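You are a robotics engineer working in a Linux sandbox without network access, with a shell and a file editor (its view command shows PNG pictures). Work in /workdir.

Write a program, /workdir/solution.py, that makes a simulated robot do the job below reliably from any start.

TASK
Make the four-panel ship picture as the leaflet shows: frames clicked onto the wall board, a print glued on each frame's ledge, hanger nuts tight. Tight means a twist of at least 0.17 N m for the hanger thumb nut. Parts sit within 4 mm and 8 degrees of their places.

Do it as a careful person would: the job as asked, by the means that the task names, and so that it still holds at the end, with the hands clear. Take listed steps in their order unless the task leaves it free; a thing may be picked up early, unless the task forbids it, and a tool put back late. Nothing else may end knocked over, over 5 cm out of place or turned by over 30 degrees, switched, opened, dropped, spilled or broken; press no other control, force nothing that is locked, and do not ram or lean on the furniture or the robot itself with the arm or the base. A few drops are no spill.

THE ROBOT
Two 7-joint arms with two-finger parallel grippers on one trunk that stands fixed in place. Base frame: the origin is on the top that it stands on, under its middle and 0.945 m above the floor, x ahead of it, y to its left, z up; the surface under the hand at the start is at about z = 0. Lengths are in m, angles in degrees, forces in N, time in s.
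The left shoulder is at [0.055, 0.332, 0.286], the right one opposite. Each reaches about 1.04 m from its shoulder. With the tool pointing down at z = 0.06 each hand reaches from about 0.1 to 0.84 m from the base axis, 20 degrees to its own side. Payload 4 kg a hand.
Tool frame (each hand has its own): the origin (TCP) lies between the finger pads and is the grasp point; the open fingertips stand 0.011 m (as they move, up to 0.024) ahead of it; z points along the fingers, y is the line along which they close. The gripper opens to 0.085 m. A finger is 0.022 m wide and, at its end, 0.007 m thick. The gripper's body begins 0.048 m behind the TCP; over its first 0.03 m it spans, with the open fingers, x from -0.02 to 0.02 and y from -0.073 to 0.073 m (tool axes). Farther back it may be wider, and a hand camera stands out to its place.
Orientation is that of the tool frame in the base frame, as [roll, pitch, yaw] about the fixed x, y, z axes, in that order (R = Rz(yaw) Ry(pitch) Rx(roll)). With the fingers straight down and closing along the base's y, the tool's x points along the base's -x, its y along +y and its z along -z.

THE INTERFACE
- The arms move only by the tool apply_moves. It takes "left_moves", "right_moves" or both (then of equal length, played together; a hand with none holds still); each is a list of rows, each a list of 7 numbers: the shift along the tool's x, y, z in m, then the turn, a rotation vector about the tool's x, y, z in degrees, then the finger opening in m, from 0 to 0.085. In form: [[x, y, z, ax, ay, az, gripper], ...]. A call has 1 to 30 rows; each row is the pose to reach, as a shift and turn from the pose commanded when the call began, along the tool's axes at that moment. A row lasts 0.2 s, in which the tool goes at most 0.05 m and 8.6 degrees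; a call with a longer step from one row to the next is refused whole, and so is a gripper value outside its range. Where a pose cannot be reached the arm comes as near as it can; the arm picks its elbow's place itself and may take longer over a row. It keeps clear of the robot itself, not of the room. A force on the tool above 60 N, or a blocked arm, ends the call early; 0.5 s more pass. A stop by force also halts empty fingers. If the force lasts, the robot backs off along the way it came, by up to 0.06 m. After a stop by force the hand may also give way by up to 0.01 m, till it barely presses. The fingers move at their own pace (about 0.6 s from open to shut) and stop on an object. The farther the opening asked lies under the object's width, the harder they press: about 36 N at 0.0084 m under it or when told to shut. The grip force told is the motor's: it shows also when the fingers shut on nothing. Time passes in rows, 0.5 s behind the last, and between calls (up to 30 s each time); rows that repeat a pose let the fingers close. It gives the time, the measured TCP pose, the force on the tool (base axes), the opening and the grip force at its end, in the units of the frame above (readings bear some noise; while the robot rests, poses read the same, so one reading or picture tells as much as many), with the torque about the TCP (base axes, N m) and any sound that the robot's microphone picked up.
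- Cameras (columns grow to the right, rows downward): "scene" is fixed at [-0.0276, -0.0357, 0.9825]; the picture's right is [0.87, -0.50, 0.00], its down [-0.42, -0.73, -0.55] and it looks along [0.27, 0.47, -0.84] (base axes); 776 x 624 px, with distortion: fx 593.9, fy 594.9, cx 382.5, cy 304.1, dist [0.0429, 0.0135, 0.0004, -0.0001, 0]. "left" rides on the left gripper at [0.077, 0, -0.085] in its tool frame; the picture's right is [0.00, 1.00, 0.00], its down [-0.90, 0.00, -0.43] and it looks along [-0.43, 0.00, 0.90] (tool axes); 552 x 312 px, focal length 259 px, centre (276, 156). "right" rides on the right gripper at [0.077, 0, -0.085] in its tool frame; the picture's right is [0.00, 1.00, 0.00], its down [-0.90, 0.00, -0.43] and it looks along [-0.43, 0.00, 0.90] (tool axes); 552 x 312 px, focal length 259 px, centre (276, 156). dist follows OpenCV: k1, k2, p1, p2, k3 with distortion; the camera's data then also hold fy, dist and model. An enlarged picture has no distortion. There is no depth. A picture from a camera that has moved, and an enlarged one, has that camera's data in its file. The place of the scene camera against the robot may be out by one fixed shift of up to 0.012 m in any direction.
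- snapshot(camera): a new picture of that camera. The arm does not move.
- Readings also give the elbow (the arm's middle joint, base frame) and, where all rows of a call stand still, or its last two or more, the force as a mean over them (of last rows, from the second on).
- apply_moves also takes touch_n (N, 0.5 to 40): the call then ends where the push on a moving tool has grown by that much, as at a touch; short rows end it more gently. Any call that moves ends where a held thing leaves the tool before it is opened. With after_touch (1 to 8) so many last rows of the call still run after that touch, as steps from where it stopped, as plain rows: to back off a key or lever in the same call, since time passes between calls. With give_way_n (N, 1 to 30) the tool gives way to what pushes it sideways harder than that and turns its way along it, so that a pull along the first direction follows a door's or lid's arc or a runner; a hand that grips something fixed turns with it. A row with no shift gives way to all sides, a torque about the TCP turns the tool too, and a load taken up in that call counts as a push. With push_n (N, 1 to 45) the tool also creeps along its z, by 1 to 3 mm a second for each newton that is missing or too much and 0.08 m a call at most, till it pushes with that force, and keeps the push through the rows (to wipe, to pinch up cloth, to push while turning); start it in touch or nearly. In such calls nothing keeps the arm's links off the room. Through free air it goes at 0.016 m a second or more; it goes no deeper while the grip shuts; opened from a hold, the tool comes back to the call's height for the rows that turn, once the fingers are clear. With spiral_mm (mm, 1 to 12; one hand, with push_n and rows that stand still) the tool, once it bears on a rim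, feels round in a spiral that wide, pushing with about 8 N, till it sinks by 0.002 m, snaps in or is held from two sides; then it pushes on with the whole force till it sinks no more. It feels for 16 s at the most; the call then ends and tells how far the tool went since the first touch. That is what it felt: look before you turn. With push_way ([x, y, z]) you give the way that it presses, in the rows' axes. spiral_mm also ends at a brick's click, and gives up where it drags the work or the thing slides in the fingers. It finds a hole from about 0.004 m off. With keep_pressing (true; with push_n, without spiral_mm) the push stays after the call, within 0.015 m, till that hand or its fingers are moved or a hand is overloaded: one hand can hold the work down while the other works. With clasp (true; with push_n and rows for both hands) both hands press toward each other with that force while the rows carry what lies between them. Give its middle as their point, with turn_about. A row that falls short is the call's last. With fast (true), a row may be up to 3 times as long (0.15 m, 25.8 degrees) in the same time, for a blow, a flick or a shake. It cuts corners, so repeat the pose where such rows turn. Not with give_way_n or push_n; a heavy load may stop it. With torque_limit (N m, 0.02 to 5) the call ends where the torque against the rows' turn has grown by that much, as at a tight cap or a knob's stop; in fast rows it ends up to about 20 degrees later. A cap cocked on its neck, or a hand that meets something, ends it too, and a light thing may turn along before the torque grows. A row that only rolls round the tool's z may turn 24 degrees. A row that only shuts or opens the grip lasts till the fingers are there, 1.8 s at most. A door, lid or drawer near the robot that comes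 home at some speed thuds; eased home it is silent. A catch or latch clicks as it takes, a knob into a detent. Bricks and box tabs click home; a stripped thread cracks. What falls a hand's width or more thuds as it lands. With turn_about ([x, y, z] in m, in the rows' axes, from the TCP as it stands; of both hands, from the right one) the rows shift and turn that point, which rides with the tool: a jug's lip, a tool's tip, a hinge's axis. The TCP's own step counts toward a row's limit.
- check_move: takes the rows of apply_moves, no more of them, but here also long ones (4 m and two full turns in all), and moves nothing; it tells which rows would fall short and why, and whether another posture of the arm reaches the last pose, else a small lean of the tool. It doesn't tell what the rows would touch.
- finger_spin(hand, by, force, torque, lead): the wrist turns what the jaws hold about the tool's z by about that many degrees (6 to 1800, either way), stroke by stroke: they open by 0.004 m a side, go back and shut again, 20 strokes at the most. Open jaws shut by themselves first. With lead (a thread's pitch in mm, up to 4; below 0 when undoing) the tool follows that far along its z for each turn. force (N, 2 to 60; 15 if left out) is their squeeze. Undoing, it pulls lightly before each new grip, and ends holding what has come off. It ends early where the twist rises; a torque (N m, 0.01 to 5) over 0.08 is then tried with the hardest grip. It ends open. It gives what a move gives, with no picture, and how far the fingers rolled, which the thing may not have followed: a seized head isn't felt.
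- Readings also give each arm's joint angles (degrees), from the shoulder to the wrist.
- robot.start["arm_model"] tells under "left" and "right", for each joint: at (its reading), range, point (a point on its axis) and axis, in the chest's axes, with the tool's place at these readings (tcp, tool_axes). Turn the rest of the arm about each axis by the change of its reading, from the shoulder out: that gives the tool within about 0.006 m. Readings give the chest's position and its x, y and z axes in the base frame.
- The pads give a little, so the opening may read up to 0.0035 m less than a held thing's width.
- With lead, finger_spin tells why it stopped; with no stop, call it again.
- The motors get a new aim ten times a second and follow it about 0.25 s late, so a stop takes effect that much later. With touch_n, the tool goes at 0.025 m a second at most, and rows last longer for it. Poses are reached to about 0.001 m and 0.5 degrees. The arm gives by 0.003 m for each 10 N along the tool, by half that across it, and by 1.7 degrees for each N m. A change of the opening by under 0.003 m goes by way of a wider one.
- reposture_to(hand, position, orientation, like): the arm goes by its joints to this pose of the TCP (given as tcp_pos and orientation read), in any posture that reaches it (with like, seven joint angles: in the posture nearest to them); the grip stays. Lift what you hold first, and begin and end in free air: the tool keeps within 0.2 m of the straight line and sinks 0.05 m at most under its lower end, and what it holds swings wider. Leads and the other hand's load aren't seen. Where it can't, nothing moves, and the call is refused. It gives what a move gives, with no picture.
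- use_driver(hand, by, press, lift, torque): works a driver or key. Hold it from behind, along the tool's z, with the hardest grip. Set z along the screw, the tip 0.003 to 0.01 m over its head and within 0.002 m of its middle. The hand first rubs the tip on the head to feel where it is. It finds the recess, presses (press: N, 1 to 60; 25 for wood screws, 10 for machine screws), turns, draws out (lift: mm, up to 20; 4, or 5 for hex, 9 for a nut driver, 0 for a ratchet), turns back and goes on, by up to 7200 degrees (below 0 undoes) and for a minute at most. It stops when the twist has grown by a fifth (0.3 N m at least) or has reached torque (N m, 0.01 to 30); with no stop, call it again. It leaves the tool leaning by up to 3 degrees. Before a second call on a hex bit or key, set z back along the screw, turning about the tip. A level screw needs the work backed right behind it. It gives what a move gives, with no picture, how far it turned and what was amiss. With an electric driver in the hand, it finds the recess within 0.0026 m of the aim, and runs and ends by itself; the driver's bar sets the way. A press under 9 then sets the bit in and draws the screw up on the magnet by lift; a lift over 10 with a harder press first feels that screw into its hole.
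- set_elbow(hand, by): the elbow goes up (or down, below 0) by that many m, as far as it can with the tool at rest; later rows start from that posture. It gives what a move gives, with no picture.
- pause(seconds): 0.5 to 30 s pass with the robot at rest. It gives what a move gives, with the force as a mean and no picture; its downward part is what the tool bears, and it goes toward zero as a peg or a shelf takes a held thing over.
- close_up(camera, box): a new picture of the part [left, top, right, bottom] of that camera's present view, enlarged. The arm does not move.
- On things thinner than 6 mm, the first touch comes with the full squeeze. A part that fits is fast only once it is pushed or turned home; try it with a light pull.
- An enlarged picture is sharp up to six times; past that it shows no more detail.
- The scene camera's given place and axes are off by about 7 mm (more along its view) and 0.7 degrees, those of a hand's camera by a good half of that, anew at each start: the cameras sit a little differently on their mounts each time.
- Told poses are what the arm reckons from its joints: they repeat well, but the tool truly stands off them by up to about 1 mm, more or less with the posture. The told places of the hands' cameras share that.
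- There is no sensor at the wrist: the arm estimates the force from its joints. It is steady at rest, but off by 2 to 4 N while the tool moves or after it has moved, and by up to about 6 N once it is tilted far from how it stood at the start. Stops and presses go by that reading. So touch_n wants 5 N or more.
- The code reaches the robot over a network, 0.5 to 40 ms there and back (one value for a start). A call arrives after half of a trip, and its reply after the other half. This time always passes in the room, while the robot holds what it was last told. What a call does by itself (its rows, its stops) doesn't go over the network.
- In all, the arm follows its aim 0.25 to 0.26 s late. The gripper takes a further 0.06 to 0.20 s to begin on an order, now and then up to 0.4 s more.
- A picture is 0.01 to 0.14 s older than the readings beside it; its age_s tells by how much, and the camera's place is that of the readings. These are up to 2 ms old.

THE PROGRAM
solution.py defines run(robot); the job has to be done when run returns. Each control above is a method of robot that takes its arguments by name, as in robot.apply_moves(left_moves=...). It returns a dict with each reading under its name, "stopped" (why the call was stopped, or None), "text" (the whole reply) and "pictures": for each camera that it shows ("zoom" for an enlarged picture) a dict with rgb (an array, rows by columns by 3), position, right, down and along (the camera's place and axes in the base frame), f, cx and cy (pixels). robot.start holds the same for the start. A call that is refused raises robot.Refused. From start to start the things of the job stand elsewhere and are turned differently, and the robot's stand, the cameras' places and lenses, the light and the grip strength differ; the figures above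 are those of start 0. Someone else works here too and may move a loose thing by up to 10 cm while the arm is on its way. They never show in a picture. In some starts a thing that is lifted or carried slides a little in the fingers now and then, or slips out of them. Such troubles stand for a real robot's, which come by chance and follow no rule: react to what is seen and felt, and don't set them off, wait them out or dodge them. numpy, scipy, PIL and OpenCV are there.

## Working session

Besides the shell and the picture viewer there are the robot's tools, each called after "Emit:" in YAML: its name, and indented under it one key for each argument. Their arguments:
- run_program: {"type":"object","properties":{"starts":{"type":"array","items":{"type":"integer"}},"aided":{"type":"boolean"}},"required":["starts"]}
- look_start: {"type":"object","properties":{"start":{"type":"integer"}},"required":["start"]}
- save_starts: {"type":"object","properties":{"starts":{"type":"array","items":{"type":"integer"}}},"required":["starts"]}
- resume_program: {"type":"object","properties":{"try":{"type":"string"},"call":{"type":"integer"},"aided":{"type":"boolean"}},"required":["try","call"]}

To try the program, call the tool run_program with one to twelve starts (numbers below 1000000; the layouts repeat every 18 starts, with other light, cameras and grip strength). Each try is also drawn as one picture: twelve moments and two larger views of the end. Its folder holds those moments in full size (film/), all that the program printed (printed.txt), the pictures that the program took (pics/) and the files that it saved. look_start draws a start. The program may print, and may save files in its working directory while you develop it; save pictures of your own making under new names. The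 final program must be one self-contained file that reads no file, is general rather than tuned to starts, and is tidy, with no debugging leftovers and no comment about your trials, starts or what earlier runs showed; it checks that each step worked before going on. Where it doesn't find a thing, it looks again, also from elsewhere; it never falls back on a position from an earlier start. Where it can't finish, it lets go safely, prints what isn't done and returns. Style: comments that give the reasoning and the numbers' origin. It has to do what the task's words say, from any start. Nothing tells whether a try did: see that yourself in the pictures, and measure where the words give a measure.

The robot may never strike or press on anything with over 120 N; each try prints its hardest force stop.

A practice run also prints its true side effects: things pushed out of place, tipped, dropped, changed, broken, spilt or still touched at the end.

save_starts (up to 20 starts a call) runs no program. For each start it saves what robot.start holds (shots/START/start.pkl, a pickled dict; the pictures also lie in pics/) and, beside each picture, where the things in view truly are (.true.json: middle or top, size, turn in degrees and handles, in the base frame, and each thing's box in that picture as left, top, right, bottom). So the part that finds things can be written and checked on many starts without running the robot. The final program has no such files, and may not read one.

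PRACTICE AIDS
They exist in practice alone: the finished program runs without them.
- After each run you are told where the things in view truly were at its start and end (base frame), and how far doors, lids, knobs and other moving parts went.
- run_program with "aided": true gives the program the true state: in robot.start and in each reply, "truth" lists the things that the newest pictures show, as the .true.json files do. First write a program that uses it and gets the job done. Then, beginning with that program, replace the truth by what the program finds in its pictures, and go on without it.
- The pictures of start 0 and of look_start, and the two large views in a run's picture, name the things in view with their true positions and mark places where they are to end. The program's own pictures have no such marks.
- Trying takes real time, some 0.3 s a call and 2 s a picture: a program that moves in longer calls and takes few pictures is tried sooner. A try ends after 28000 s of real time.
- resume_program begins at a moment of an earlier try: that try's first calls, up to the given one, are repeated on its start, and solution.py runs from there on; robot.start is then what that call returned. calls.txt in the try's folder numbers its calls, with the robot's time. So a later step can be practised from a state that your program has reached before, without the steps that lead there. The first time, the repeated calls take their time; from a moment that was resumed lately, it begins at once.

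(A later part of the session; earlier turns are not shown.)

```bash
cd /workdir && cat src/50_scout.py src/60_move.py
```

```text
# ---------------------------------------------------------------- finding things

SIGHT = shift(0.077, 0, -0.085) @ turn("y", -15.5)  # a line of sight that passes well over the fingertips
SUPPORTS = np.array([0, 0.01, 0.014, 0.018, 0.036])  # bench, hanger rest, board, print rest, frames on the board
SURE = 0.55  # share of its edges by which a thing counts as seen; wrong fits stay under a half
PRINTS = ["rock print", "bow print", "stern print", "wave print"]  # the leaflet's row, studs on top


class Scout:
    """Keeps the room's picture of the bench true, by the hand cameras."""

    def __init__(self, room):
        self.room = room
        self.middle = 0.0  # of the job, along the bench
        self.sheet = []  # the leaflet, once it is seen: it hides things and shows pictures of others
        self.extent = []  # where the job's things were first seen
        self.tints = {arm: [] for arm in room.arms}

    def look(self, point, distance, arms=None, bearings=None, lean=0):
        """Takes a camera to where it sees the point from about that far; gives its arm and bearing."""
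        bearings = range(0, 360, 30) if bearings is None else bearings
        choices = list(itertools.product((distance, 0.7 * distance + 0.11), bearings, range(-30, 31, 15)))
        sights = np.array([shift(*point) @ turn("z", b) @ turn("y", t) @ shift(z=d) for d, b, t in choices])
        line = point + np.linspace(0.3, 1, 8)[:, None, None] * (sights[:, :3, 3] - point)
        tall = [t for t in self.room.things if gap(t.pose, shift(*point)) < 0.02]
        hidden = (self.room.distance(line, tall) < 0.005).any(0) & (self.room.leaflet is not None)
        extra = [5 * (d != distance) + 0.4 * abs(t - lean) for d, _, t in choices] + 30 * hidden
        options = []
        for arm in arms or self.room.arms:
            cost, joints = arm.postures((sights @ DOWN @ inverse(SIGHT))[:, None], arm.opening, arm.load, [arm.other])
            cost += extra + arm.other.cost_of_parking
            options.append((cost.min(), arm, joints[cost.argmin()], choices[cost.argmin()][1]))
        cost, arm, joints, bearing = min(options, key=lambda option: option[0])
        if not np.isfinite(cost):
            raise Trouble("no camera gets a view of (%.2f, %.2f)" % (point[0], point[1]))
        arm.other.park()
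        arm.travel(joints)
        return arm, bearing

    def overview(self, x, y, arms=None, bearings=(90, 270)):
        """A wide view in a list, or none if the place is out of reach. Its long side runs across the bench."""
        try:
            arm, _ = self.look(np.array([x, y, 0]), 0.5, arms, bearings)
        except Trouble:
            return []
        view = arm.picture()
        self.tints[arm].append(view.bench_colour())
        arm.tint = np.median(self.tints[arm], 0)
        return [view]

    def sweep(self, x, offsets):
        return [view for offset in offsets for view in self.overview(x, self.middle + offset)]

    def find(self, kind, views, masks, count):
        """The things of a kind that the views show most clearly, none of them in or behind the masks."""
        seen, found = [], []
        for view in views:
            for contrast, pose in view.candidates(kind, masks + self.sheet)[:count + 2]:
                try:
                    _, pose, share = view.match(kind, pose, 0.004, SLIDING)
                except Trouble:
                    continue
                if contrast * share > 0.3:
                    seen.append((contrast * share, view, pose))
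        for _, view, pose in sorted(seen, key=lambda s: -s[0]):
            same = [t for t in found if to_box(pose[:3, 3], t.pose, 1.6 * t.size) <= 0]
            if not same:
                found.append(Thing(kind, pose))
                found[-1].identify(view)
            elif gap(same[0].pose, pose) < 0.01:
                same[0].identify(view)
        return found[:count]

    def find_leaflet(self, views, board):
        """The leaflet stands behind the board. Its foot gives the distance, its sides the rest."""
        strips = [(contrast, view, pose) for view in views for contrast, pose in view.candidates(LEAFLET_FOOT, [board])
                  if 0.05 < pose[0, 3] - board.pose[0, 3] < 0.3 and abs(pose[1, 3] - board.pose[1, 3]) < 0.12
                  and abs(wrap(yaw_of(pose), 180)) < 15]
        fits = []
        for _, view, pose in sorted(strips, key=lambda strip: -strip[0])[:3]:
            foot = flat(pose[0, 3] - 0.015, pose[1, 3], 0, wrap(yaw_of(pose), 180))
            fits.append(view.match(LEAFLET, foot @ LEAN, 0.06, np.array([0, 0.05, 0, 0, 0, 0])))
        if fits:
            self.sheet = [Thing(LEAFLET, max(fits, key=lambda fit: fit[2])[1])]
            self.room.leaflet = self.sheet[0].pose @ inverse(LEAN)

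    def take_stock(self, views):
        """Lists all things anew, the large ones first: the smaller are not looked for in these."""
        things = self.find(BOARD, views, [], 1)
        if not things:
            raise Trouble("the wall board is not to be seen")
        self.find_leaflet(views, things[0])
        for kind, count in ((PRINT, 4), (FRAME, 4), (BOTTLE, 1), (HANGER, 2), (NUT, 2)):
            things += self.find(kind, views, things, count)
        things += [Thing(PRINT_REST, t.pose @ shift(z=-0.0165)) for t in things if t.kind is PRINT]
        things += self.find(HANGER_REST, views, [t for t in things if t.kind is not HANGER], 1)
        self.room.things = things

    def calibrate(self, arm):
        """Finds how the camera truly sits, from views of the large things from near and far, all round."""
        large = [t for t in self.room.things if t.kind in (BOARD, PRINT, FRAME)]
        target = min(large, key=lambda t: norm(t.pose[:3, 3] - arm.chain.foot) - 0.25 * (t.kind is BOARD))
        views, used = self.overview(*target.pose[:2, 3], [arm], None), []
        for distance, lean in ((0.3, -15), (0.2, 0), (0.26, 15), (0.2, -15)):
            fresh = [b for b in range(0, 360, 30) if all(abs(wrap(b - u)) > 50 for u in used)]
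            try:
                used.append(self.look(target.pose[:3, 3], distance, [arm], fresh, lean)[1])
                views.append(arm.picture())
            except Trouble:
                continue
        self.fit_mount(arm, views, large)
        return views[:1]

    @staticmethod
    def fit_mount(arm, views, large):
        """Unknown are the mount, off by some 5 mm and half a degree, and the things, which lie level."""
        for reach in (0.016, 0.006, 0.003):
            groups = []
            for thing in large:
                enough = 150 if thing.kind is not PRINT else 70  # points: half of its edges
                shown = [v for v in views if len(v.edges(thing.kind, thing.pose, ())[0]) > enough]
                fits = [v.match(thing.kind, thing.pose, reach) for v in shown]
                matches = [match for match, pose, share in fits if share > 0.7 and gap(pose, thing.pose) < 1.5 * reach]
                if len(matches) > 2:
                    groups.append((thing, matches))
            if not groups:
                raise Trouble("the %s camera could not be calibrated" % arm.side)
            spread = np.array([[0.005] * 3 + [0.6] * 3] + [[0.01, 0.01, 0.0007, 0.1, 0.1, 5]] * len(groups))

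            def errors(steps):
                mount, *moves = (nudge(step) for step in steps.reshape(-1, 6) * spread)
                return np.concatenate([steps] + [match.errors(thing.pose @ move, mount)
                                                 for (thing, matches), move in zip(groups, moves) for match in matches])

            steps = least_squares(errors, np.zeros(spread.size), loss="soft_l1", ftol=1e-4).x.reshape(-1, 6) * spread
            arm.mount = nudge(steps[0])
            for (thing, _), step in zip(groups, steps[1:]):
                thing.pose = thing.pose @ nudge(step * (SLIDING > 0))

    def survey(self, scene):
        """Looks the bench over. The scene camera is aimed at the job, which tells where to begin."""
        self.middle = (scene["position"] - scene["along"] * scene["position"][2] / scene["along"][2])[1]
        views = []
        for offset in (0, -0.3, 0.3):
            views += self.overview(0.27, self.middle + offset)
            boards = self.find(BOARD, views, [], 1)
            if boards:
                self.middle = boards[0].pose[1, 3]
                break
        views += self.sweep(0.27, (0.22, 0.44, -0.22, -0.44))
        self.take_stock(views)
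        for arm in sorted(self.room.arms, key=lambda arm: -np.abs(arm.joints - arm.home).max()):
            views += self.calibrate(arm)
        self.take_stock(views)
        self.extent = [thing.pose for thing in self.room.things]

    @staticmethod
    def settle(thing, matches, pose):
        """A thing that seems nearly level and at the height of a support lies on it; sight is less exact."""
        heights = SUPPORTS + thing.size[2] / 2
        height = heights[np.abs(heights - pose[2, 3]).argmin()]
        if tilt_of(pose) < (3.5 if thing.kind.radius > 0.05 else 6 if len(matches) > 1 else 9) and abs(height - pose[2, 3]) < 0.003:
            return adjust(matches, flat(*pose[:2, 3], height, yaw_of(pose)), SLIDING)
        return pose

    def inspect(self, thing):
        """Whether a close look finds the thing near its last place, at any height; takes its pose if so."""
        kind, around = thing.kind, self.room.over(thing)
        arm, _ = self.look(thing.pose[:3, 3], max(0.2, 1.9 * kind.radius))
        view = arm.picture(kind, thing.pose)
        way, fits = view.eye - thing.pose[:3, 3], []
        for foot in (thing.foot, 0, 0.015, 0.036):
            for half_turn in (0, 180) if kind is HANGER else (0,):
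                guess = shift(*way * (foot - thing.foot) / way[2]) @ thing.pose @ turn("z", half_turn)
                try:
                    fits.append(view.locate(thing, view.locate(thing, guess, 0.01, LOOSE, around)[1], 0.002, LOOSE, around))
                except Trouble:
                    continue
            if any(share > 0.8 for _, _, share in fits):
                break
        matches, pose, share = max(fits, key=lambda fit: fit[2], default=(None, None, 0))
        if share < SURE or not -0.005 < pose[2, 3] - thing.size[2] / 2 < 0.05:
            return False
        thing.pose, thing.doubtful = self.settle(thing, matches, pose), False
        thing.identify(view)
        thing.learn(view)
        return True

    def seek(self, thing):
        """Makes sure of a thing's place. One that is not there is looked for nearby, then all over."""
        if thing.pose is not None and self.inspect(thing):
            return
        self.room.things = [t for t in self.room.things if t is not thing]
        # It may have come to lie on other things; only those that look like it are masked.
        masks = [t for t in self.room.things if t.kind.colour is thing.kind.colour]
        places = [] if thing.pose is None else [(*thing.pose[:2, 3], bearings) for bearings in (None, (0, 180))]
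        places += [(x, self.middle + y, (90, 270)) for x in (0.36, 0.17) for y in (0.55, 0.33, 0.11, -0.11, -0.33, -0.55)]
        for x, y, bearings in places:
            for found in self.find(thing.kind, self.overview(x, y, None, bearings), masks, 2):
                thing.pose, thing.motifs = found.pose, found.motifs
                self.room.things.append(thing)
                if self.inspect(thing):
                    return
                self.room.things.remove(thing)
        thing.pose = None
        raise Trouble("the %s is not to be found" % thing.name)


# ---------------------------------------------------------------- taking things and putting them down

# width is the thing's, wide the opening before, shut the one asked for: the pads press with 4 N for each
# mm of the difference. poses are the tool's choices in the thing's frame. Only a final grip can mount it.
Grip = namedtuple("Grip", "width wide shut poses costs final")
Plan = namedtuple("Plan", "cost arm grip pose joints", defaults=(np.inf, None, None, None, None))
TILT_COST = 0.02  # for each degree squared; a plain move across the bench costs about 10
REGRIP_COST = 25


def pinch(kind, widths, tips, bearings, spots, most_tilt, final=True, cost=0):
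    """Grips from above, with the fingertips that high over the thing's underside.

    Close to the arm's foot and far from it the hand has to tilt about the line that it closes along.
    Then the lower corners of its 22 mm wide fingertips take that height, and move toward the spot.
    """
    poses, costs = [], []
    for bearing, spot, tilt in itertools.product(bearings, spots, range(-most_tilt, most_tilt + 1, 12)):
        lean = np.sin(np.radians(tilt))
        poses.append(shift(0, spot, tips - kind.size[2] / 2) @ turn("z", bearing)
                     @ shift(-0.016 * lean, 0, 0.011 * abs(lean)) @ turn("y", tilt) @ shift(z=tip_ahead(widths[0])) @ DOWN)
        costs.append(cost + TILT_COST * tilt ** 2 + 200 * abs(spot) * final)
    return Grip(*widths, np.array(poses), np.array(costs), final)


ACROSS, ALONG = (90, 270), (0, 180)
SIDE = shift(z=-0.0025) @ turn("y", 60) @ DOWN  # the bottle's body, with the wrist well over the bench
GRIPS = {
    # Frames take the hardest grip, which clicks them home; a far one is first drawn near by an end wall.
    FRAME: [pinch(FRAME, (0.073, 0.082, 0.0), 0.011, ACROSS, (0, 0.02, -0.02), 36),
            pinch(FRAME, (0.014, 0.04, 0.0), 0.004, ALONG, (0.067, -0.067), 24, False)],
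    # Prints and hangers are thin: the fingertips go nearly to their undersides, or past them on the print rest.
    PRINT: [pinch(PRINT, (0.058, 0.07, 0.054), -0.007, ACROSS, (0, 0.025, -0.025), 24),
            pinch(PRINT, (0.058, 0.07, 0.054), 0.0004, ACROSS, (0, 0.025, -0.025), 36, cost=15)],
    HANGER: [pinch(HANGER, (0.022, 0.036, 0.016), 0.0004, ACROSS, (0, 0.01, -0.01), 48),
             pinch(HANGER, (0.052, 0.066, 0.046), 0.0004, ALONG, (0,), 48, False)],
    NUT: [pinch(NUT, (0.0243, 0.038, 0.018), 0.003, range(15, 360, 30), (0,), 48)],
    BOTTLE: [Grip(0.038, 0.07, 0.0325, turn("z", range(0, 360, 15)) @ SIDE, np.zeros(24), True)],
}


class Mover:
    """Takes things up, carries them and puts them down, with whichever arm does it best."""

    def __init__(self, robot):
        self.room = Room()
        self.arms = [Arm(robot, side, self.room) for side in ("left", "right")]
        self.scout = Scout(self.room)
        self.fitted = {}  # the parts that are on the board, and their poses in its frame

    def choose(self, kind, name=None):
        """The loose thing of that kind and name that lies nearest to the job's middle."""
        def loose(name=None):
            return [t for t in self.room.things if t.kind is kind and t not in self.fitted and name in (None, t.name)]

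        for thing in loose():
            if thing.doubtful or not loose(name):
                self.scout.seek(thing)
        if not loose(name):
            self.scout.seek(Thing(kind, None))
        if not loose(name):
            raise Trouble("the %s is not to be found" % name)
        return min(loose(name), key=lambda t: gap(t.pose, shift(0.25, self.scout.middle)))

    def landings(self, arm, thing, grip, pose, targets):
        """Costs, and joints over each target, for a thing that is held with the tool at that pose in its frame."""
        tools = np.asarray(targets) @ pose
        skip = self.room.under(thing, targets[0]) + list(self.fitted) + [arm.other]
        return arm.postures(np.stack([LIFT @ tools, tools, tools @ BACK], 1), grip.wide, skip=skip)

    def plan(self, thing, pose, targets, final=True, arms=None):
        """The cheapest way to take the thing from that pose to one of the targets."""
        options, best = [], Plan()
        for arm, grip in itertools.product(arms or self.arms, GRIPS[thing.kind]):
            if grip.final or not final:
                tools, under = pose @ grip.poses, self.room.under(thing, pose)
                costs, joints = arm.postures(np.stack([tools @ BACK, tools, LIFT @ tools], 1), grip.wide,
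                                             skip=under + [arm.other])
                costs += grip.costs + arm.other.cost_of_parking
                tips = fingertips(tools, grip.wide, grip.width)
                room = [tips[..., 2]] + [to_box(tips, t.pose, t.size) for t in under if t is not thing]
                costs[np.min(room, (0, 2)) < -0.0015] = np.inf
                options += [Plan(cost, arm, grip, *rest) for cost, *rest in zip(costs, grip.poses, joints)]
        for option in sorted(options, key=lambda option: option.cost):
            if option.cost >= best.cost:
                break
            cost = option.cost + self.landings(option.arm, thing, option.grip, option.pose, targets)[0].min()
            best = option._replace(cost=cost) if cost < best.cost else best
        return best

    def spots(self, thing, *near):
        """Free places on the bench, each with the poses that the thing can have there; nearest first.

        They lie among the job's things, since nothing is known of the bench beyond them.
        """
        others = [t for t in self.room.things if t is not thing]
        hull = cv2.convexHull(np.float32([pose[:2, 3] for pose in self.scout.extent]))
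        corners = np.c_[thing.kind.loops[0][0], np.zeros(len(thing.kind.loops[0][0]))]
        outline = np.vstack([corners + part * (np.roll(corners, 1, 0) - corners) for part in np.arange(0, 1, 0.2)])
        turns = turn("z", range(0, max(thing.kind.period, 30), 30))
        places = [shift(x, self.scout.middle + y, thing.size[2] / 2)
                  for x in np.arange(0, 0.6, 0.02) for y in np.arange(-0.6, 0.6, 0.02)]
        spots = []
        for place in sorted(places, key=lambda place: sum(gap(place, pose) for pose in near)):
            # A hand points straight down from 0.24 to 0.73 from its arm's foot.
            reach = min(gap(place, shift(*arm.chain.foot)) for arm in self.arms)
            if (0.26 < reach < 0.68 and cv2.pointPolygonTest(hull, tuple(place[:2, 3]), False) > 0
                    and all(gap(place, spot[0]) > 0.08 for spot in spots) and len(spots) < 10):
                points = np.array([carry(place @ each, np.vstack([outline, outline / 2])) for each in turns])
                free = np.min([to_box(points, t.pose, t.size) for t in others] + [self.room.distance(points, [thing])], (0, 2))
                if free.max() > 0.025:
                    spots.append(place @ turns[free > 0.02])
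        return spots

    def pick(self, thing, plan):
        """Takes the thing up as planned, after two looks on the way down."""
        arm, grip, matches = plan.arm, plan.grip, []
        if arm is None:
            raise Trouble("the %s is out of reach" % thing.name)
        thing.doubtful = True
        arm.other.park()
        arm.grip(grip.wide)
        arm.travel(plan.joints)
        for back, reach in ((BACK, 0.006),) if thing.kind is BOTTLE else ((BACK, 0.006), (shift(z=-0.03), 0.002)):
            arm.line(thing.pose @ plan.pose @ back)
            view = arm.picture(thing.kind, thing.pose)
            found, pose, share = view.locate(thing, thing.pose, reach, RESTING, self.room.over(thing))
            if share < SURE or gap(pose, thing.pose) > 0.015:
                raise Trouble("the %s is not where it was" % thing.name)
            matches += found
            thing.pose = Scout.settle(thing, matches, adjust(matches, pose, LOOSE))
            thing.learn(view)
        if arm.creep(thing.pose @ plan.pose) > 0.002:
            raise Trouble("the fingers met something by the %s" % thing.name)
        arm.grip(grip.shut)
        if not arm.holds(grip):
            raise Trouble("the %s is not between the fingers" % thing.name)
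        self.room.things.remove(thing)
        arm.held, arm.hold, thing.pose = thing, grip, inverse(arm.pose) @ thing.pose
        thing.pose[1, 3] = inverse(plan.pose)[1, 3]  # the fingers centre it
        arm.line(LIFT @ arm.aim)
        return arm

    def carry_to(self, arm, targets):
        """Takes the held thing over the handiest of the targets; gives the number of that one."""
        costs, joints = self.landings(arm, arm.held, arm.hold, inverse(arm.held.pose), targets)
        if not np.isfinite(costs.min()):
            raise Trouble("the %s cannot be brought to its place in this grip" % arm.held.name)
        arm.travel(joints[costs.argmin()])
        return costs.argmin()

    def release(self, arm, opening):
        thing, arm.held = arm.held, None
        thing.pose = arm.pose @ thing.pose
        self.room.things.append(thing)
        arm.grip(opening)

    def set_down(self, arm, targets):
        target = targets[self.carry_to(arm, targets)]
        tool = target @ inverse(arm.held.pose)
        arm.creep(shift(z=-0.02) @ tool)
        thing = arm.held
        self.release(arm, arm.hold.wide)
        thing.pose, thing.doubtful = target, False
        arm.back_off()

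    def fetch(self, thing, targets):
        """Gets the thing into a hand that can bring it to a target, by way of a free spot if that is handier."""
        plan = self.plan(thing, thing.pose, targets)
        for spot in self.spots(thing, thing.pose, targets[0]) if plan.cost > 2 * REGRIP_COST else ():
            onward = np.array([self.plan(thing, pose, targets).cost for pose in spot])
            spot = spot[onward < min(onward.min() + 10, REGRIP_COST * 2)]
            first = self.plan(thing, thing.pose, spot, False) if len(spot) else Plan()
            if first.cost + onward.min() < plan.cost:
                self.set_down(self.pick(thing, first), spot)
                plan = self.plan(thing, thing.pose, targets)
                break
        return self.pick(thing, plan)
```

```bash
cd /workdir && cat src/70_job.py
```

```text
# ---------------------------------------------------------------- the job

TRIES = 5  # for each step
# Where a part does not go home, it is offered again this far off: its chamfers catch within 1.5 mm.
NUDGES = 0.0012 * np.array([[0, 0], [0, 0], [1, 0], [-1, 0], [0, 1], [0, -1]])
# The bottle is taken by its side, and glue comes out with the nozzle down; a second hand takes it by the foot.
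FOOT_GRIP = Grip(0.038, 0.06, 0.0325, shift(z=-0.0505) @ turn("z", (90, -90)), np.zeros(2), True)
SIDE_GRIP = GRIPS[BOTTLE][0]._replace(poses=SIDE[None])
NOZZLE = 0.113  # ahead of the TCP in the foot grip
DABS = list(itertools.product((-0.0265, 0.0265), (-0.045, 0, 0.045)))  # on a frame's long ledges
TIGHT = 0.3  # N m; 0.17 is asked for, the reading is good to 0.1, and the pads slip at 0.44


def on_board(x, y, height):
    """Pose in the board's frame; height counts from the bench."""
    return shift(x, y, height - BOARD.size[2] / 2)


class Job(Mover):
    def __init__(self, robot):
        super().__init__(robot)
        self.scene = robot.start["pictures"]["scene"]
        self.board = self.gluer = self.bottle_home = None
        self.glued = set()
        self.parts = {}  # (kind, x on the board): the part fitted there

    def steps(self):
        """(what, how, ...) in the leaflet's order."""
        steps = [("look the bench over", self.survey)]
        steps += [("click on frame %d" % (i + 1), self.click_frame, x) for i, x in enumerate(SLOTS)]
        steps += [("glue the ledges", self.glue), ("put the glue back", self.put_bottle_back)]
        for name, x in zip(PRINTS, SLOTS):
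            steps += [("lay the " + name, self.lay_print, name, x), ("press the " + name, self.press_print, x)]
        steps += [("put on hanger %d" % (i + 1), self.put_hanger, x) for i, x in enumerate(STUDS)]
        for i, x in enumerate(STUDS):
            steps += [("put on nut %d" % (i + 1), self.put_nut, x), ("tighten nut %d" % (i + 1), self.tighten, x)]
        return steps

    def attempt(self, what, how, *args):
        for tried in range(TRIES):
            try:
                if tried:
                    self.recover()
                how(*args)
                return True
            except Trouble as trouble:
                print("%s: %s" % (what, trouble))
        return False

    def recover(self):
        """Empties both hands and takes them up from the work."""
        for arm in self.arms:
            arm.line(rest=3)
            if arm.held is not None and not arm.holds(arm.hold):
                thing, arm.held = arm.held, None
                thing.pose, thing.doubtful = arm.pose @ thing.pose, True
                thing.pose = flat(*thing.pose[:2, 3], thing.size[2] / 2, yaw_of(thing.pose))
                self.room.things.append(thing)
            if arm.held is None and arm.squeeze > 3:
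                arm.grip(min(arm.opening + 0.01, OPEN))
            if arm.pose[2, 3] < 0.09:
                arm.line((arm.aim @ BACK) if arm.held is None else (LIFT @ arm.aim))
        for arm in self.arms:
            if arm.held is not None and arm.held.kind is BOTTLE:
                self.put_bottle_back()
            elif arm.held is not None:
                self.set_down(arm, np.concatenate(self.spots(arm.held, arm.pose)[:3]))

    def survey(self):
        self.scout.survey(self.scene)
        self.board = self.choose(BOARD)

    # ------------------------------------------------------------ putting parts on the board

    def see_board(self, arm):
        """Whether the board shows where it is thought to be; measures it there, with the frames on it."""
        frames = [(rectangle(*FRAME.size[:2], x, SLOT_Y), 0.036, 0.014) for kind, x in self.parts if kind is FRAME]
        kind = Kind(BOARD.name, BOARD.size, loops=BOARD.loops + frames, faintest=BOARD.faintest)
        view, over = arm.picture(), self.room.over(self.board)
        # The hand's load hides much, so what is known of the board's place counts a good deal.
        _, pose, share = view.match(kind, self.board.pose, 0.001, SLIDING / 10, over)
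        if share > 0.7:
            self.board.pose = pose
            for part, place in self.fitted.items():
                part.pose = pose @ place
        return share > 0.7

    def see_load(self, arm):
        """Measures how the held part sits. Its height and tilt are only believed if it has clearly slid."""
        part = arm.held
        view = arm.picture(part.kind, arm.pose @ part.pose)
        view.load, guess = [], view.tool @ part.pose
        pads = part.pose[[0, 2, 1], :3]  # it slides in the plane of the pads
        near = view.locate(part, guess, 0.003, plane=pads)
        far = view.locate(part, view.locate(part, guess, 0.015, plane=pads)[1], 0.003, plane=pads)
        matches, pose, share = near if near[2] > far[2] - 0.1 else far
        if share < SURE:
            raise Trouble("the %s does not show in the fingers" % part.name)
        change = inverse(guess) @ pose
        if abs(change[2, 3]) < 0.0015 and tilt_of(change) < (2 if part.kind.radius > 0.05 else 5):
            pose = adjust(matches, guess, SLIDING)
        part.pose = inverse(view.tool) @ pose

    def offer(self, part, places, floor, clear, force):
        """Brings a part to one of its places on the board, from clear above it, and pushes it down there.

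        Floor is the height of what lies under the fingers; if they meet that first, the part stays higher.
        """
        arm = self.fetch(part, self.board.pose @ places)
        place = places[self.carry_to(arm, self.board.pose @ places)]
        if not self.see_board(arm):
            self.scout.seek(self.board)
            place = places[self.carry_to(arm, self.board.pose @ places)]
        for nudge_by in NUDGES:
            self.see_board(arm)
            self.see_load(arm)
            tool = shift(*nudge_by) @ self.board.pose @ place @ inverse(part.pose)
            tool[2, 3] += max(floor - fingertips(tool, arm.hold.width)[:, 2].min(), 0)
            arm.creep(shift(z=clear) @ tool)
            arm.true_up(shift(z=clear) @ tool)
            arm.creep(shift(z=-clear - 0.006) @ arm.aim, force)
            if abs(arm.pose[2, 3] - tool[2, 3]) < 0.0028:  # a part that is caught stands 5 mm high or more
                return arm, place
            arm.line(LIFT @ tool)
        raise Trouble("the %s does not go home" % part.name)

    def leave(self, arm, place):
        """Lets go of a part that is on the board."""
        part = arm.held
        self.fitted[part] = place
        self.parts[part.kind, place[0, 3]] = part
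        self.release(arm, arm.hold.width + 0.005)  # between two frames there is no room for more
        part.pose = self.board.pose @ place
        arm.back_off()

    def click_frame(self, x):
        if (FRAME, x) in self.parts:
            return
        # The clips give way at about 10 N.
        places = on_board(x, SLOT_Y, 0.025) @ turn("z", (0, 180))
        arm, place = self.offer(self.choose(FRAME), places, 0.014, 0.012, 18)
        if "snap" not in arm.text:
            arm.line(rest=5, push_n=25, push_way=(-arm.pose[2, :3]).tolist())
        self.leave(arm, place)

    def lay_print(self, name, x):
        """The fingers come down on the frame's rim; from there the print sinks to the ledge."""
        if (PRINT, x) in self.parts:
            return
        self.leave(*self.offer(self.choose(PRINT, name), on_board(x, SLOT_Y, 0.0338)[None], 0.036, 0.008, 6))

    def feel(self, part, opening, force):
        """Sets the fingertips on a part's top and gives the arm, and how much higher that is than it should be."""
        grip = pinch(part.kind, (opening,) * 3, part.size[2], range(0, 360, 30), (0,), 48)
        tools, plans = part.pose @ grip.poses, []
        for arm in self.arms:
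            costs, joints = arm.postures(np.stack([LIFT @ tools, tools], 1), opening,
                                         skip=[self.board, *self.fitted, arm.other])
            costs += grip.costs + arm.other.cost_of_parking
            plans.append(Plan(costs.min(), arm, grip, tools[costs.argmin()], joints[costs.argmin()]))
        cost, arm, _, tool, joints = min(plans, key=lambda plan: plan.cost)
        if not np.isfinite(cost):
            raise Trouble("the %s is out of reach" % part.name)
        arm.other.park()
        arm.travel(joints)
        arm.line(shift(z=0.012) @ tool, opening)
        arm.creep(shift(z=-0.006) @ tool, force)
        return arm, arm.pose[2, 3] - tool[2, 3]

    def press_print(self, x):
        part = self.parts[PRINT, x]
        arm, high = self.feel(part, 0.036, 6)
        arm.line(rest=10, push_n=10, push_way=(-arm.pose[2, :3]).tolist())
        arm.line(LIFT @ arm.aim)
        if high > 0.002:
            raise Trouble("the %s lies %.1f mm high" % (part.name, 1000 * high))

    def put_hanger(self, x):
        """Its middle hole, 4 mm off its middle, goes over the stud, the small one over the pin."""
        if (HANGER, x) in self.parts:
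            return
        self.leave(*self.offer(self.choose(HANGER), on_board(x, STUD_Y + 0.004, 0.016)[None], 0.014, 0.022, 6))

    def put_nut(self, x):
        """It slides over the stud's tip till it meets the thread, 6 mm above the hanger."""
        if (NUT, x) in self.parts:
            return
        places = on_board(x, STUD_Y, 0.031) @ turn("z", range(0, 360, 30))
        self.leave(*self.offer(self.choose(NUT), places, 0.018, 0.012, 6))

    def tighten(self, x):
        """Runs the nut down in strokes as long as wrist and room allow, then tightens it with the hardest grip."""
        nut, grip = self.parts[NUT, x], GRIPS[NUT][0]
        self.fitted[nut] = self.fitted[nut] @ shift(z=0.025 - nut.pose[2, 3])
        nut.pose = self.board.pose @ self.fitted[nut]
        plans = []
        for arm, stroke in itertools.product(self.arms, (150, 120, 90, 60, 30)):
            tools = nut.pose @ turn("z", np.arange(0, -stroke - 1, -15)) @ grip.poses[:, None]
            costs, joints = arm.postures(np.concatenate([LIFT @ tools[:, :1], tools], 1), grip.wide,
                                         skip=[self.board, *self.fitted, arm.other])
            costs += grip.costs + arm.other.cost_of_parking + 2000 / stroke
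            plans.append((Plan(costs.min(), arm, grip, grip.poses[costs.argmin()], joints[costs.argmin()]), stroke))
        (cost, arm, _, pose, joints), stroke = min(plans, key=lambda plan: plan[0].cost)
        if not np.isfinite(cost):
            raise Trouble("no hand can turn the nut")
        arm.other.park()
        arm.grip(grip.wide)
        arm.travel(joints)
        self.see_board(arm)
        if arm.creep(nut.pose @ pose) > 0.002:
            raise Trouble("the fingers met something by the nut")

        def sweep(angles, **options):
            """Clockwise about the stud, and down with its 1 mm pitch."""
            return arm.through([nut.pose @ flat(0, 0, -angle / 360000, -angle) @ pose for angle in angles], **options)

        angles = np.linspace(0, stroke, stroke // 8 + 2)
        for _ in range(8 * 360 // stroke):  # it takes six turns
            arm.grip(grip.shut)
            if not arm.holds(grip):
                raise Trouble("the nut is not between the fingers")
            stopped = sweep(angles[1:], torque_limit=0.15)
            reached = -yaw_of(inverse(nut.pose) @ arm.aim @ inverse(pose))
            arm.grip(grip.wide)
            if sweep(np.r_[angles[angles < reached - 1][::-1], 0]):
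                raise Trouble("the fingers met something by the nut")
            if stopped:
                slack = arm.twist
                arm.grip(0.0)
                for angle in range(3, 31, 3):
                    sweep([angle])
                    if arm.twist - slack > TIGHT:
                        break
                tight = arm.twist - slack > TIGHT
                arm.grip(grip.wide)
                if tight:
                    break
                arm.line(nut.pose @ pose)
        else:
            raise Trouble("the nut does not get tight")
        arm.line(LIFT @ arm.aim)
        arm, high = self.feel(nut, 0.01, 6)
        arm.line(LIFT @ arm.aim)
        if high > 0.002:
            raise Trouble("the nut is stuck %.1f mm over the hanger" % (1000 * high))

    # ------------------------------------------------------------ gluing

    def hand_over(self, giver, grip):
        """The other hand takes the bottle in that grip, in free air between the arms; the nozzle points sideways."""
        bottle, taker, far = giver.held, giver.other, shift(z=-0.13)
        outward = np.sign(self.gluer.other.chain.foot[1])
        meetings = np.array([shift(x, y, z) @ turn("z", outward * bearing) @ turn("y", dip) @ turn("z", roll)
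                             for x, y, z, bearing, dip, roll in itertools.product(
                                 (0.3, 0.38), (-0.05, 0.05), (0.25, 0.35), (60, 90, 120), (90, 115), (140, 180, 220))])
        tools = meetings @ inverse(bottle.pose)
        costs, giving = giver.postures(np.stack([tools, tools @ far], 1), grip.wide, skip=[taker])
        plans = []
        for pose in grip.poses:
            more, taking = taker.postures(np.stack([meetings @ pose @ far, meetings @ pose], 1), grip.wide, skip=[giver])
            best = (costs + more).argmin()
            plans.append((costs[best] + more[best], pose, giving[best], taking[best]))
        cost, pose, giving, taking = min(plans, key=lambda plan: plan[0])
        if not np.isfinite(cost):
            raise Trouble("the hands find no place to meet")
        giver.travel(giving)
        taker.grip(grip.wide)
        taker.travel(taking)
        taker.line(giver.pose @ bottle.pose @ pose @ shift(z=-0.05))
        if taker.creep(giver.pose @ bottle.pose @ pose, 8) < 0.003:
            taker.grip(grip.shut)
        if not taker.holds(grip):
            taker.grip(grip.wide)
            taker.line(taker.aim @ far)
            taker.park()
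            raise Trouble("the %s hand did not get the bottle" % taker.side)
        taker.held, taker.hold, bottle.pose, giver.held = bottle, grip, inverse(pose), None
        giver.grip(giver.hold.wide)
        giver.line(giver.aim @ far)
        giver.park()

    def nozzle_plan(self, arm, x):
        """How the arm best holds the nozzle to a frame's ledges: pose is that of the tool at the frame's middle.

        The fingers centre the bottle along the line that they close along, so that should cross the ledge.
        """
        choices = list(itertools.product(range(0, 360, 45), (0, 15, -15, 30, -30)))
        poses = np.array([turn("z", b) @ turn("y", tilt) @ shift(z=NOZZLE) @ DOWN for b, tilt in choices])
        points = [on_board(x, SLOT_Y, 0.09)] + [on_board(x + u, SLOT_Y + v, 0.031) for u, v in DABS]
        costs, joints = arm.postures(self.board.pose @ points @ poses[:, None], FOOT_GRIP.width, skip=[arm.other])
        costs += [10 * abs(np.cos(np.radians(b))) + 2 * TILT_COST * tilt ** 2 for b, tilt in choices]
        return Plan(costs.min(), arm, FOOT_GRIP, poses[costs.argmin()], joints[costs.argmin()])

    def glue(self):
        bottle = self.choose(BOTTLE)
        plans = [self.plan(bottle, bottle.pose, [bottle.pose], arms=[arm.other]) for arm in self.arms]
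        costs = [plan.cost + sum(self.nozzle_plan(arm, x).cost for x in SLOTS) for arm, plan in zip(self.arms, plans)]
        if not np.isfinite(min(costs)):
            raise Trouble("the glue cannot be brought to the frames")
        arm = self.gluer = self.arms[np.argmin(costs)]
        plan = plans[np.argmin(costs)]
        bottle.pose = bottle.pose @ plan.pose @ inverse(SIDE)  # it is round: count its turn from the grip
        try:
            self.pick(bottle, plan._replace(pose=SIDE))
        finally:
            if self.bottle_home is None and arm.other.held is bottle:
                self.bottle_home = level(inverse(LIFT) @ arm.other.aim @ bottle.pose)
        self.hand_over(arm.other, FOOT_GRIP)
        for x in SLOTS:
            if x not in self.glued:
                self.dab(arm, x)
                self.glued.add(x)

    def dab(self, arm, x):
        """The nozzle leaves a dab wherever it touches; each touch also tells how far it stands out."""
        plan = self.nozzle_plan(arm, x)
        arm.travel(plan.joints)
        self.see_board(arm)
        tools = [self.board.pose @ on_board(x + u, SLOT_Y + v, 0.031) @ plan.pose for u, v in DABS]
        tools.sort(key=lambda tool: -tool[:3, 3] @ tool[:3, 0])  # toward the camera's side first
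        out = 0.0
        for tool in tools:
            arm.line(tool @ shift(z=-0.018 - out))
            if not arm.creep(tool @ shift(z=0.012), 5):
                raise Trouble("the nozzle missed the ledge")
            out = max((inverse(arm.pose) @ tool)[2, 3], 0)
            arm.line(tool @ shift(z=-0.018 - out))
        arm.line(LIFT @ (tools[-1] + tools[-2]) / 2)
        frame = self.board.pose @ on_board(x, SLOT_Y, 0.025)
        if arm.picture(FRAME, frame).dabs(frame) < 2:  # the bottle hides the others
            raise Trouble("no glue shows on the ledge")

    def put_bottle_back(self):
        if self.gluer.held is not None:
            self.hand_over(self.gluer, SIDE_GRIP)
        if self.gluer.other.held is not None:
            self.set_down(self.gluer.other, [self.bottle_home])

    def finish(self):
        try:
            self.recover()
            for arm in self.arms:
                arm.park()
        except Trouble as trouble:
            print("clearing the hands: %s" % trouble)


def run(robot):
    job = Job(robot)
    steps = job.steps()
    while steps and job.attempt(*steps[0]):
        steps.pop(0)
    job.finish()
    print("Not done: " + "; ".join(step[0] for step in steps) if steps else "The ship picture is finished.")
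```

```bash
cd /workdir && cat dev/mk.sh dev/dbg.py dev/dbg2.py dev/s.sh dev/v.sh dev/ed.py; ls runs | tail -20; ls dev
```

```text
#!/bin/bash
# mk.sh [experiment.py] : program + debugging + experiment -> solution.py
cd /workdir; cat src/[0-9]*.py dev/dbg.py dev/dbg2.py "$@" > solution.py; python3 -c "import ast;ast.parse(open('solution.py').read())"

# ================= development only
import builtins, time, pickle, json, os
_log=None
def log(*a):
    global _log
    if _log is None: _log=open('log.txt','w')
    builtins.print(*a,file=_log,flush=True)
np.set_printoptions(precision=4,suppress=True,linewidth=200)
class Spy:
    def __init__(s,robot): s.r=robot; s.start=robot.start; s.Refused=robot.Refused; s.n=0; s.last=robot.start; s.truth=robot.start.get('truth'); s.t0=time.time(); s.alltruth={}
    def __getattr__(s,name):
        f=getattr(s.r,name)
        def g(**kw):
            t=time.time()
            try: r=f(**kw)
            except s.Refused as e: log('   REFUSED',name,str(e)[:200]); raise
            s.n+=1; s.last=r
            if r.get('truth'):
                s.truth=r['truth']
                for u in s.truth: s.alltruth[u['name'],tuple(np.round(u['centre'][:2],2))]=u
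            if name in('snapshot','close_up'): log(f'  #{s.n} {name} {kw.get("camera")}'); return r
            h=kw.get('hand') or ('right' if 'right_moves' in kw else 'left')
            o={k:v for k,v in kw.items() if k not in('hand','position','orientation','like','left_moves','right_moves')}
            rows=kw.get(h+'_moves'); what=f'{len(rows)}r{np.round(np.array(rows[-1])*[1e3,1e3,1e3,1,1,1,1e3],1).tolist()}' if rows else ''
            if 'like' in kw: what='dq=%.0f'%np.abs(np.array(kw['like'])-r[h+'_joint angles']).max()
            extra=[l[:260] for l in r['text'].split('\n') if l and not l.startswith(('left_','right_','chest','time_s','left joints allow','right joints allow'))]
            log(f"  #{s.n} {h[0]} t={r['time_s']:.0f} {name[:6]} {what} {o or ''} p={np.round(np.array(r[h+'_tcp_pos'])*1e3,1).tolist()} f={r[h+'_ft_force']} w={r[h+'_gripper_width']*1e3:.1f} gf={r[h+'_grip_force']} q={np.round(r[h+'_joint angles']).astype(int).tolist()} {extra or ''}")
            return r
        return g
def truths(robot,name): return [t for t in robot.truth if name in t['name']]
def tr(robot,name): log('   TRUTH',[(t['name'],t['centre'],t.get('yaw'),t.get('tilt')) for t in truths(robot,name)])
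def tpose(t): return flat(*t['centre'],t['yaw'])
def resumed(robot,s):
    if 'arm_model' not in robot.start:
        st=pickle.load(open(f'/workdir/shots/{s}/start.pkl','rb'))
        robot.start={**robot.pause(seconds=.5),'arm_model':st['arm_model'],'truth':robot.start.get('truth')}
def keep(arm,pic,tag):
    arm.robot.k=getattr(arm.robot,'__dict__').get('k',0)+1
    d={k:v for k,v in pic.items() if k!='rgb'}; d['png']=cv2.imencode('.png',pic['rgb'])[1]
    pickle.dump(dict(pic=d,tool=arm.pose,opening=arm.opening,side=arm.side,truth=arm.robot.truth,tag=tag),open('k%03d_%s.pkl'%(arm.robot.k,tag),'wb'))

_picture=Arm.picture; _vn=[0]
def _pic(self,kind=None,pose=None):
    v=_picture(self,kind,pose)
    if not hasattr(v,'n'):
        r=self.robot.last; p=list(r['pictures'].values())[0]; v.n=self.robot.n
        d={k:x for k,x in p.items() if k!='rgb'}; d['png']=cv2.imencode('.png',p['rgb'])[1]
        pickle.dump(dict(pic=d,tool=self.pose,opening=self.opening,side=self.side,truth=r.get('truth'),tag='v',mount=self.mount,tint=self.tint,kind=kind and kind.name,pose=pose),open('k%04d_v.pkl'%v.n,'wb'))
    return v
Arm.picture=_pic

# ---- job debugging: logs, state for resuming
import traceback
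RESUME=None
print=lambda *a: log('PRINT',*a)
KINDS=dict(BOARD=BOARD,FRAME=FRAME,PRINT=PRINT,HANGER=HANGER,NUT=NUT,BOTTLE=BOTTLE,HANGER_REST=HANGER_REST,PRINT_REST=PRINT_REST,LEAFLET=LEAFLET)
class Pk(pickle.Pickler):
    def persistent_id(s,o):
        if isinstance(o,Kind): return next(k for k,v in KINDS.items() if v is o)
        if isinstance(o,Spy): return 'robot'
        if isinstance(o,type) and o.__name__ in('Job','Arm','Room','Scout','Thing','Chain','Grip') and o is globals()[o.__name__]: return o.__name__
class Un(pickle.Unpickler):
    def persistent_load(s,k): return s.robot if k=='robot' else KINDS.get(k) or globals()[k]
import sys,types
def _reg():
    m=sys.modules.setdefault(Job.__module__,types.ModuleType(Job.__module__))
    for k in('Job','Arm','Room','Scout','Thing','Chain','Grip'): setattr(m,k,globals()[k])
def nearest(robot,name,p):
    c=[u for u in robot.truth or [] if 'size' in u and name.split()[-1] in u['name'] and ('rest' in u['name'])==('rest' in name) and ('print' not in name or u['name']==name)]
    return min(c,key=lambda u:norm(np.array(u['centre'])-p[:3,3]),default=None)
_match=View.match
def _m(self,kind,pose,reach,*a,**k):
    r=_match(self,kind,pose,reach,*a,**k); f=sys._getframe(1).f_code.co_name
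    if f=='locate': f=sys._getframe(2).f_code.co_name
    if f not in('find','calibrate','fit_mount','<listcomp>','find_leaflet') or f=='<listcomp>' and sys._getframe(2).f_code.co_name!='fit_mount':
        d=inverse(pose)@r[1]; s=f'    ~{f} {kind.name} n={len(r[0].points)} share={r[2]:.2f} d={np.round(d[:3,3]*1e3,1).tolist()} r={np.round(rotvec_of(d),1).tolist()}'
        u=nearest(self.arm.robot,kind.name if kind is not PRINT else ' print',r[1]) if kind is not PRINT else min([u for u in self.arm.robot.truth or [] if u['name'].endswith(' print')],key=lambda u:norm(np.array(u['centre'])-r[1][:3,3]),default=None)
        if u: s+=f" | vs truth {np.round((r[1][:3,3]-u['centre'])*1e3,1).tolist()} yaw {wrap(yaw_of(r[1])-u['yaw'],kind.period):.1f} tilt {tilt_of(r[1]):.0f}/{u['tilt']}"
        log(s)
    return r
View.match=_m
_tu=Arm.true_up
def _t(self,pose):
    e=lambda: (np.round((self.pose-pose)[:3,3]*1e3,1).tolist(),np.round(rotvec_of(inverse(pose)@self.pose),1).tolist())
    a=e(); _tu(self,pose); log('    ~true_up',a,'->',e())
Arm.true_up=_t
_pick=Mover.pick
def _p(self,thing,plan):
    if plan.arm: log(f'    ~pick {thing.name} at {np.round(thing.pose[:3,3],3).tolist()} {plan.arm.side} cost {plan.cost:.0f} tilt {180-tilt_of(plan.pose):.0f} final {plan.grip.final}')
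    return _pick(self,thing,plan)
Mover.pick=_p
_feel=Job.feel
def _f(self,*a):
    r=_feel(self,*a); log('    ~feel high %.1f'%(r[1]*1e3)); return r
Job.feel=_f
def report(job):
    robot=job.arms[0].robot; robot.snapshot(camera='scene'); b=[u for u in robot.truth or [] if u['name']=='wall board']
    if not b: return
    B=inverse(flat(*b[0]['centre'][:2],0,b[0]['yaw']))
    log('    ~on board:',[(u['name'].split()[-2][:5],*np.round(carry(B,u['centre'])*1e3).astype(int).tolist(),round(wrap(u['yaw']-b[0]['yaw'])),u['tilt']) for u in robot.truth if 'tilt' in u and u is not b[0] and (np.abs(carry(B,u['centre'])[:2])<[.185,.11]).all()])
def run(robot):
  try:
    _reg(); spy=Spy(robot)
    if RESUME:
        u=Un(open(RESUME,'rb')); u.robot=spy; job,i,spy.n,start=u.load(); spy.start=start
    else: job,i=Job(spy),0
    steps=job.steps()
    while i<len(steps):
        Pk(open('state%02d_call%d.pkl'%(i,spy.n),'wb')).dump((job,i,spy.n,spy.start))
        log('STEP',i,steps[i][0],'call',spy.n,'t',round(spy.last.get('time_s',0)))
        if 'HOOK' in globals() and HOOK(job,i): return
        if not job.attempt(*steps[i]): log('FAILED'); break
        if i==0:
            for t in job.room.things:
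                if t.kind is not PRINT_REST and spy.alltruth: log('    ~'+cmp(spy,t))
            json.dump([u for u in spy.alltruth.values() if 'yaw' in u],open('truth.json','w'))
        i+=1
    job.finish(); report(job); log('END',i,len(steps))
  except Exception: log(traceback.format_exc())
def cmp(robot,t):
    c=[u for u in robot.alltruth.values() if 'size' in u and (t.name.split()[-1] in u['name'])and('rest' in u['name'])==('rest' in t.name) and (t.kind is not PRINT or u['name']==t.name)]
    if not c: return f'{t.name} ? {t.pose[:3,3]}'
    u=min(c,key=lambda u:norm(np.array(u['centre'][:2])-t.pose[:2,3]))
    return f"{t.name}: d={np.round((t.pose[:3,3]-u['centre'])*1e3,1).tolist()} yaw {wrap(yaw_of(t.pose)-u['yaw'],360 if t.kind is PRINT else t.kind.period):.1f} tilt {tilt_of(t.pose):.0f}/{u['tilt']}"
#!/bin/bash
# s.sh run-prefix : short summary of each start
for d in /workdir/runs/$1*; do echo "== $(basename $d) $(grep '^STEP' $d/log.txt | tail -1) | $(tail -1 $d/log.txt | cut -c1-100)"; grep -a "^PRINT\|^FAILED\|Error\|REFUSED\|on board\|thud\|crack" $d/log.txt | cut -c1-${2:-420}; done
#!/bin/bash
# v.sh run from to [width] : log between STEP from and STEP to, tidied
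d=$(ls -d /workdir/runs/$1* | head -1); awk -v a=$2 -v b=$3 '/^STEP/{on=($2>=a&&$2<=b)} on' $d/log.txt | grep -v "repost dq=[0-9]* *p.*\] $\|snapshot\|close_up" | sed "s/ q=\[[^]]*\]//; s/[\"']stopped in row [0-9]* ([a-z]* hand): the force on the tool changed by as much.*/TOUCH/; s/stopped in row/row/; s/apply_ //; s/-0\.0,/0,/g; s/ 0\.0,/ 0,/g; s/\[0\.0,/[0,/; s/{'touch_n': \([0-9]*\)}/T\1/; s/, /,/g" | cut -c1-${4:-200}
def sub(f,a,b,n=1):
    import glob
    f=glob.glob('/workdir/src/%s*.py'%f)[0] if f.isdigit() else f
    s=open(f).read(); assert a in s,(f,a); open(f,'w').write(s.replace(a,b,n))
def cut(f,a,z,b):
    "replace from a up to (not including) z"
    import glob
    f=glob.glob('/workdir/src/%s*.py'%f)[0] if f.isdigit() else f
    s=open(f).read(); i=s.index(a); j=s.index(z,i+len(a)) if z else len(s); open(f,'w').write(s[:i]+b+s[j:])
029_start36
030_start36
031_start36
032_start0
032_start36
032_start54
032_start72
032_start90
033_start54
033_start55
033_start56
033_start57
033_start60
033_start65
034_start54
034_start55
034_start56
034_start57
034_start59
034_start60
bench.py
cam.py
data.py
dbg.py
dbg2.py
drawlay.py
dry.py
e1.py
e2.py
e3.py
e4.py
e5.py
e6.py
e7.py
ed.py
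ev.sh
extra.json
feas.py
g1.py
g2.py
g3.py
geo.py
k.py
kin.py
kt.py
last.sh
lay.py
lg.sh
m0L.npy
mk.sh
mont.py
motif.py
motif2.py
off.py
prints.pkl
r.py
s.sh
t.py
t_b.py
t_b2.py
t_c.py
t_c2.py
t_l.py
t_res.py
t_s.py
v.sh
var.py
x0.py
x_slip.py
xl.py
```

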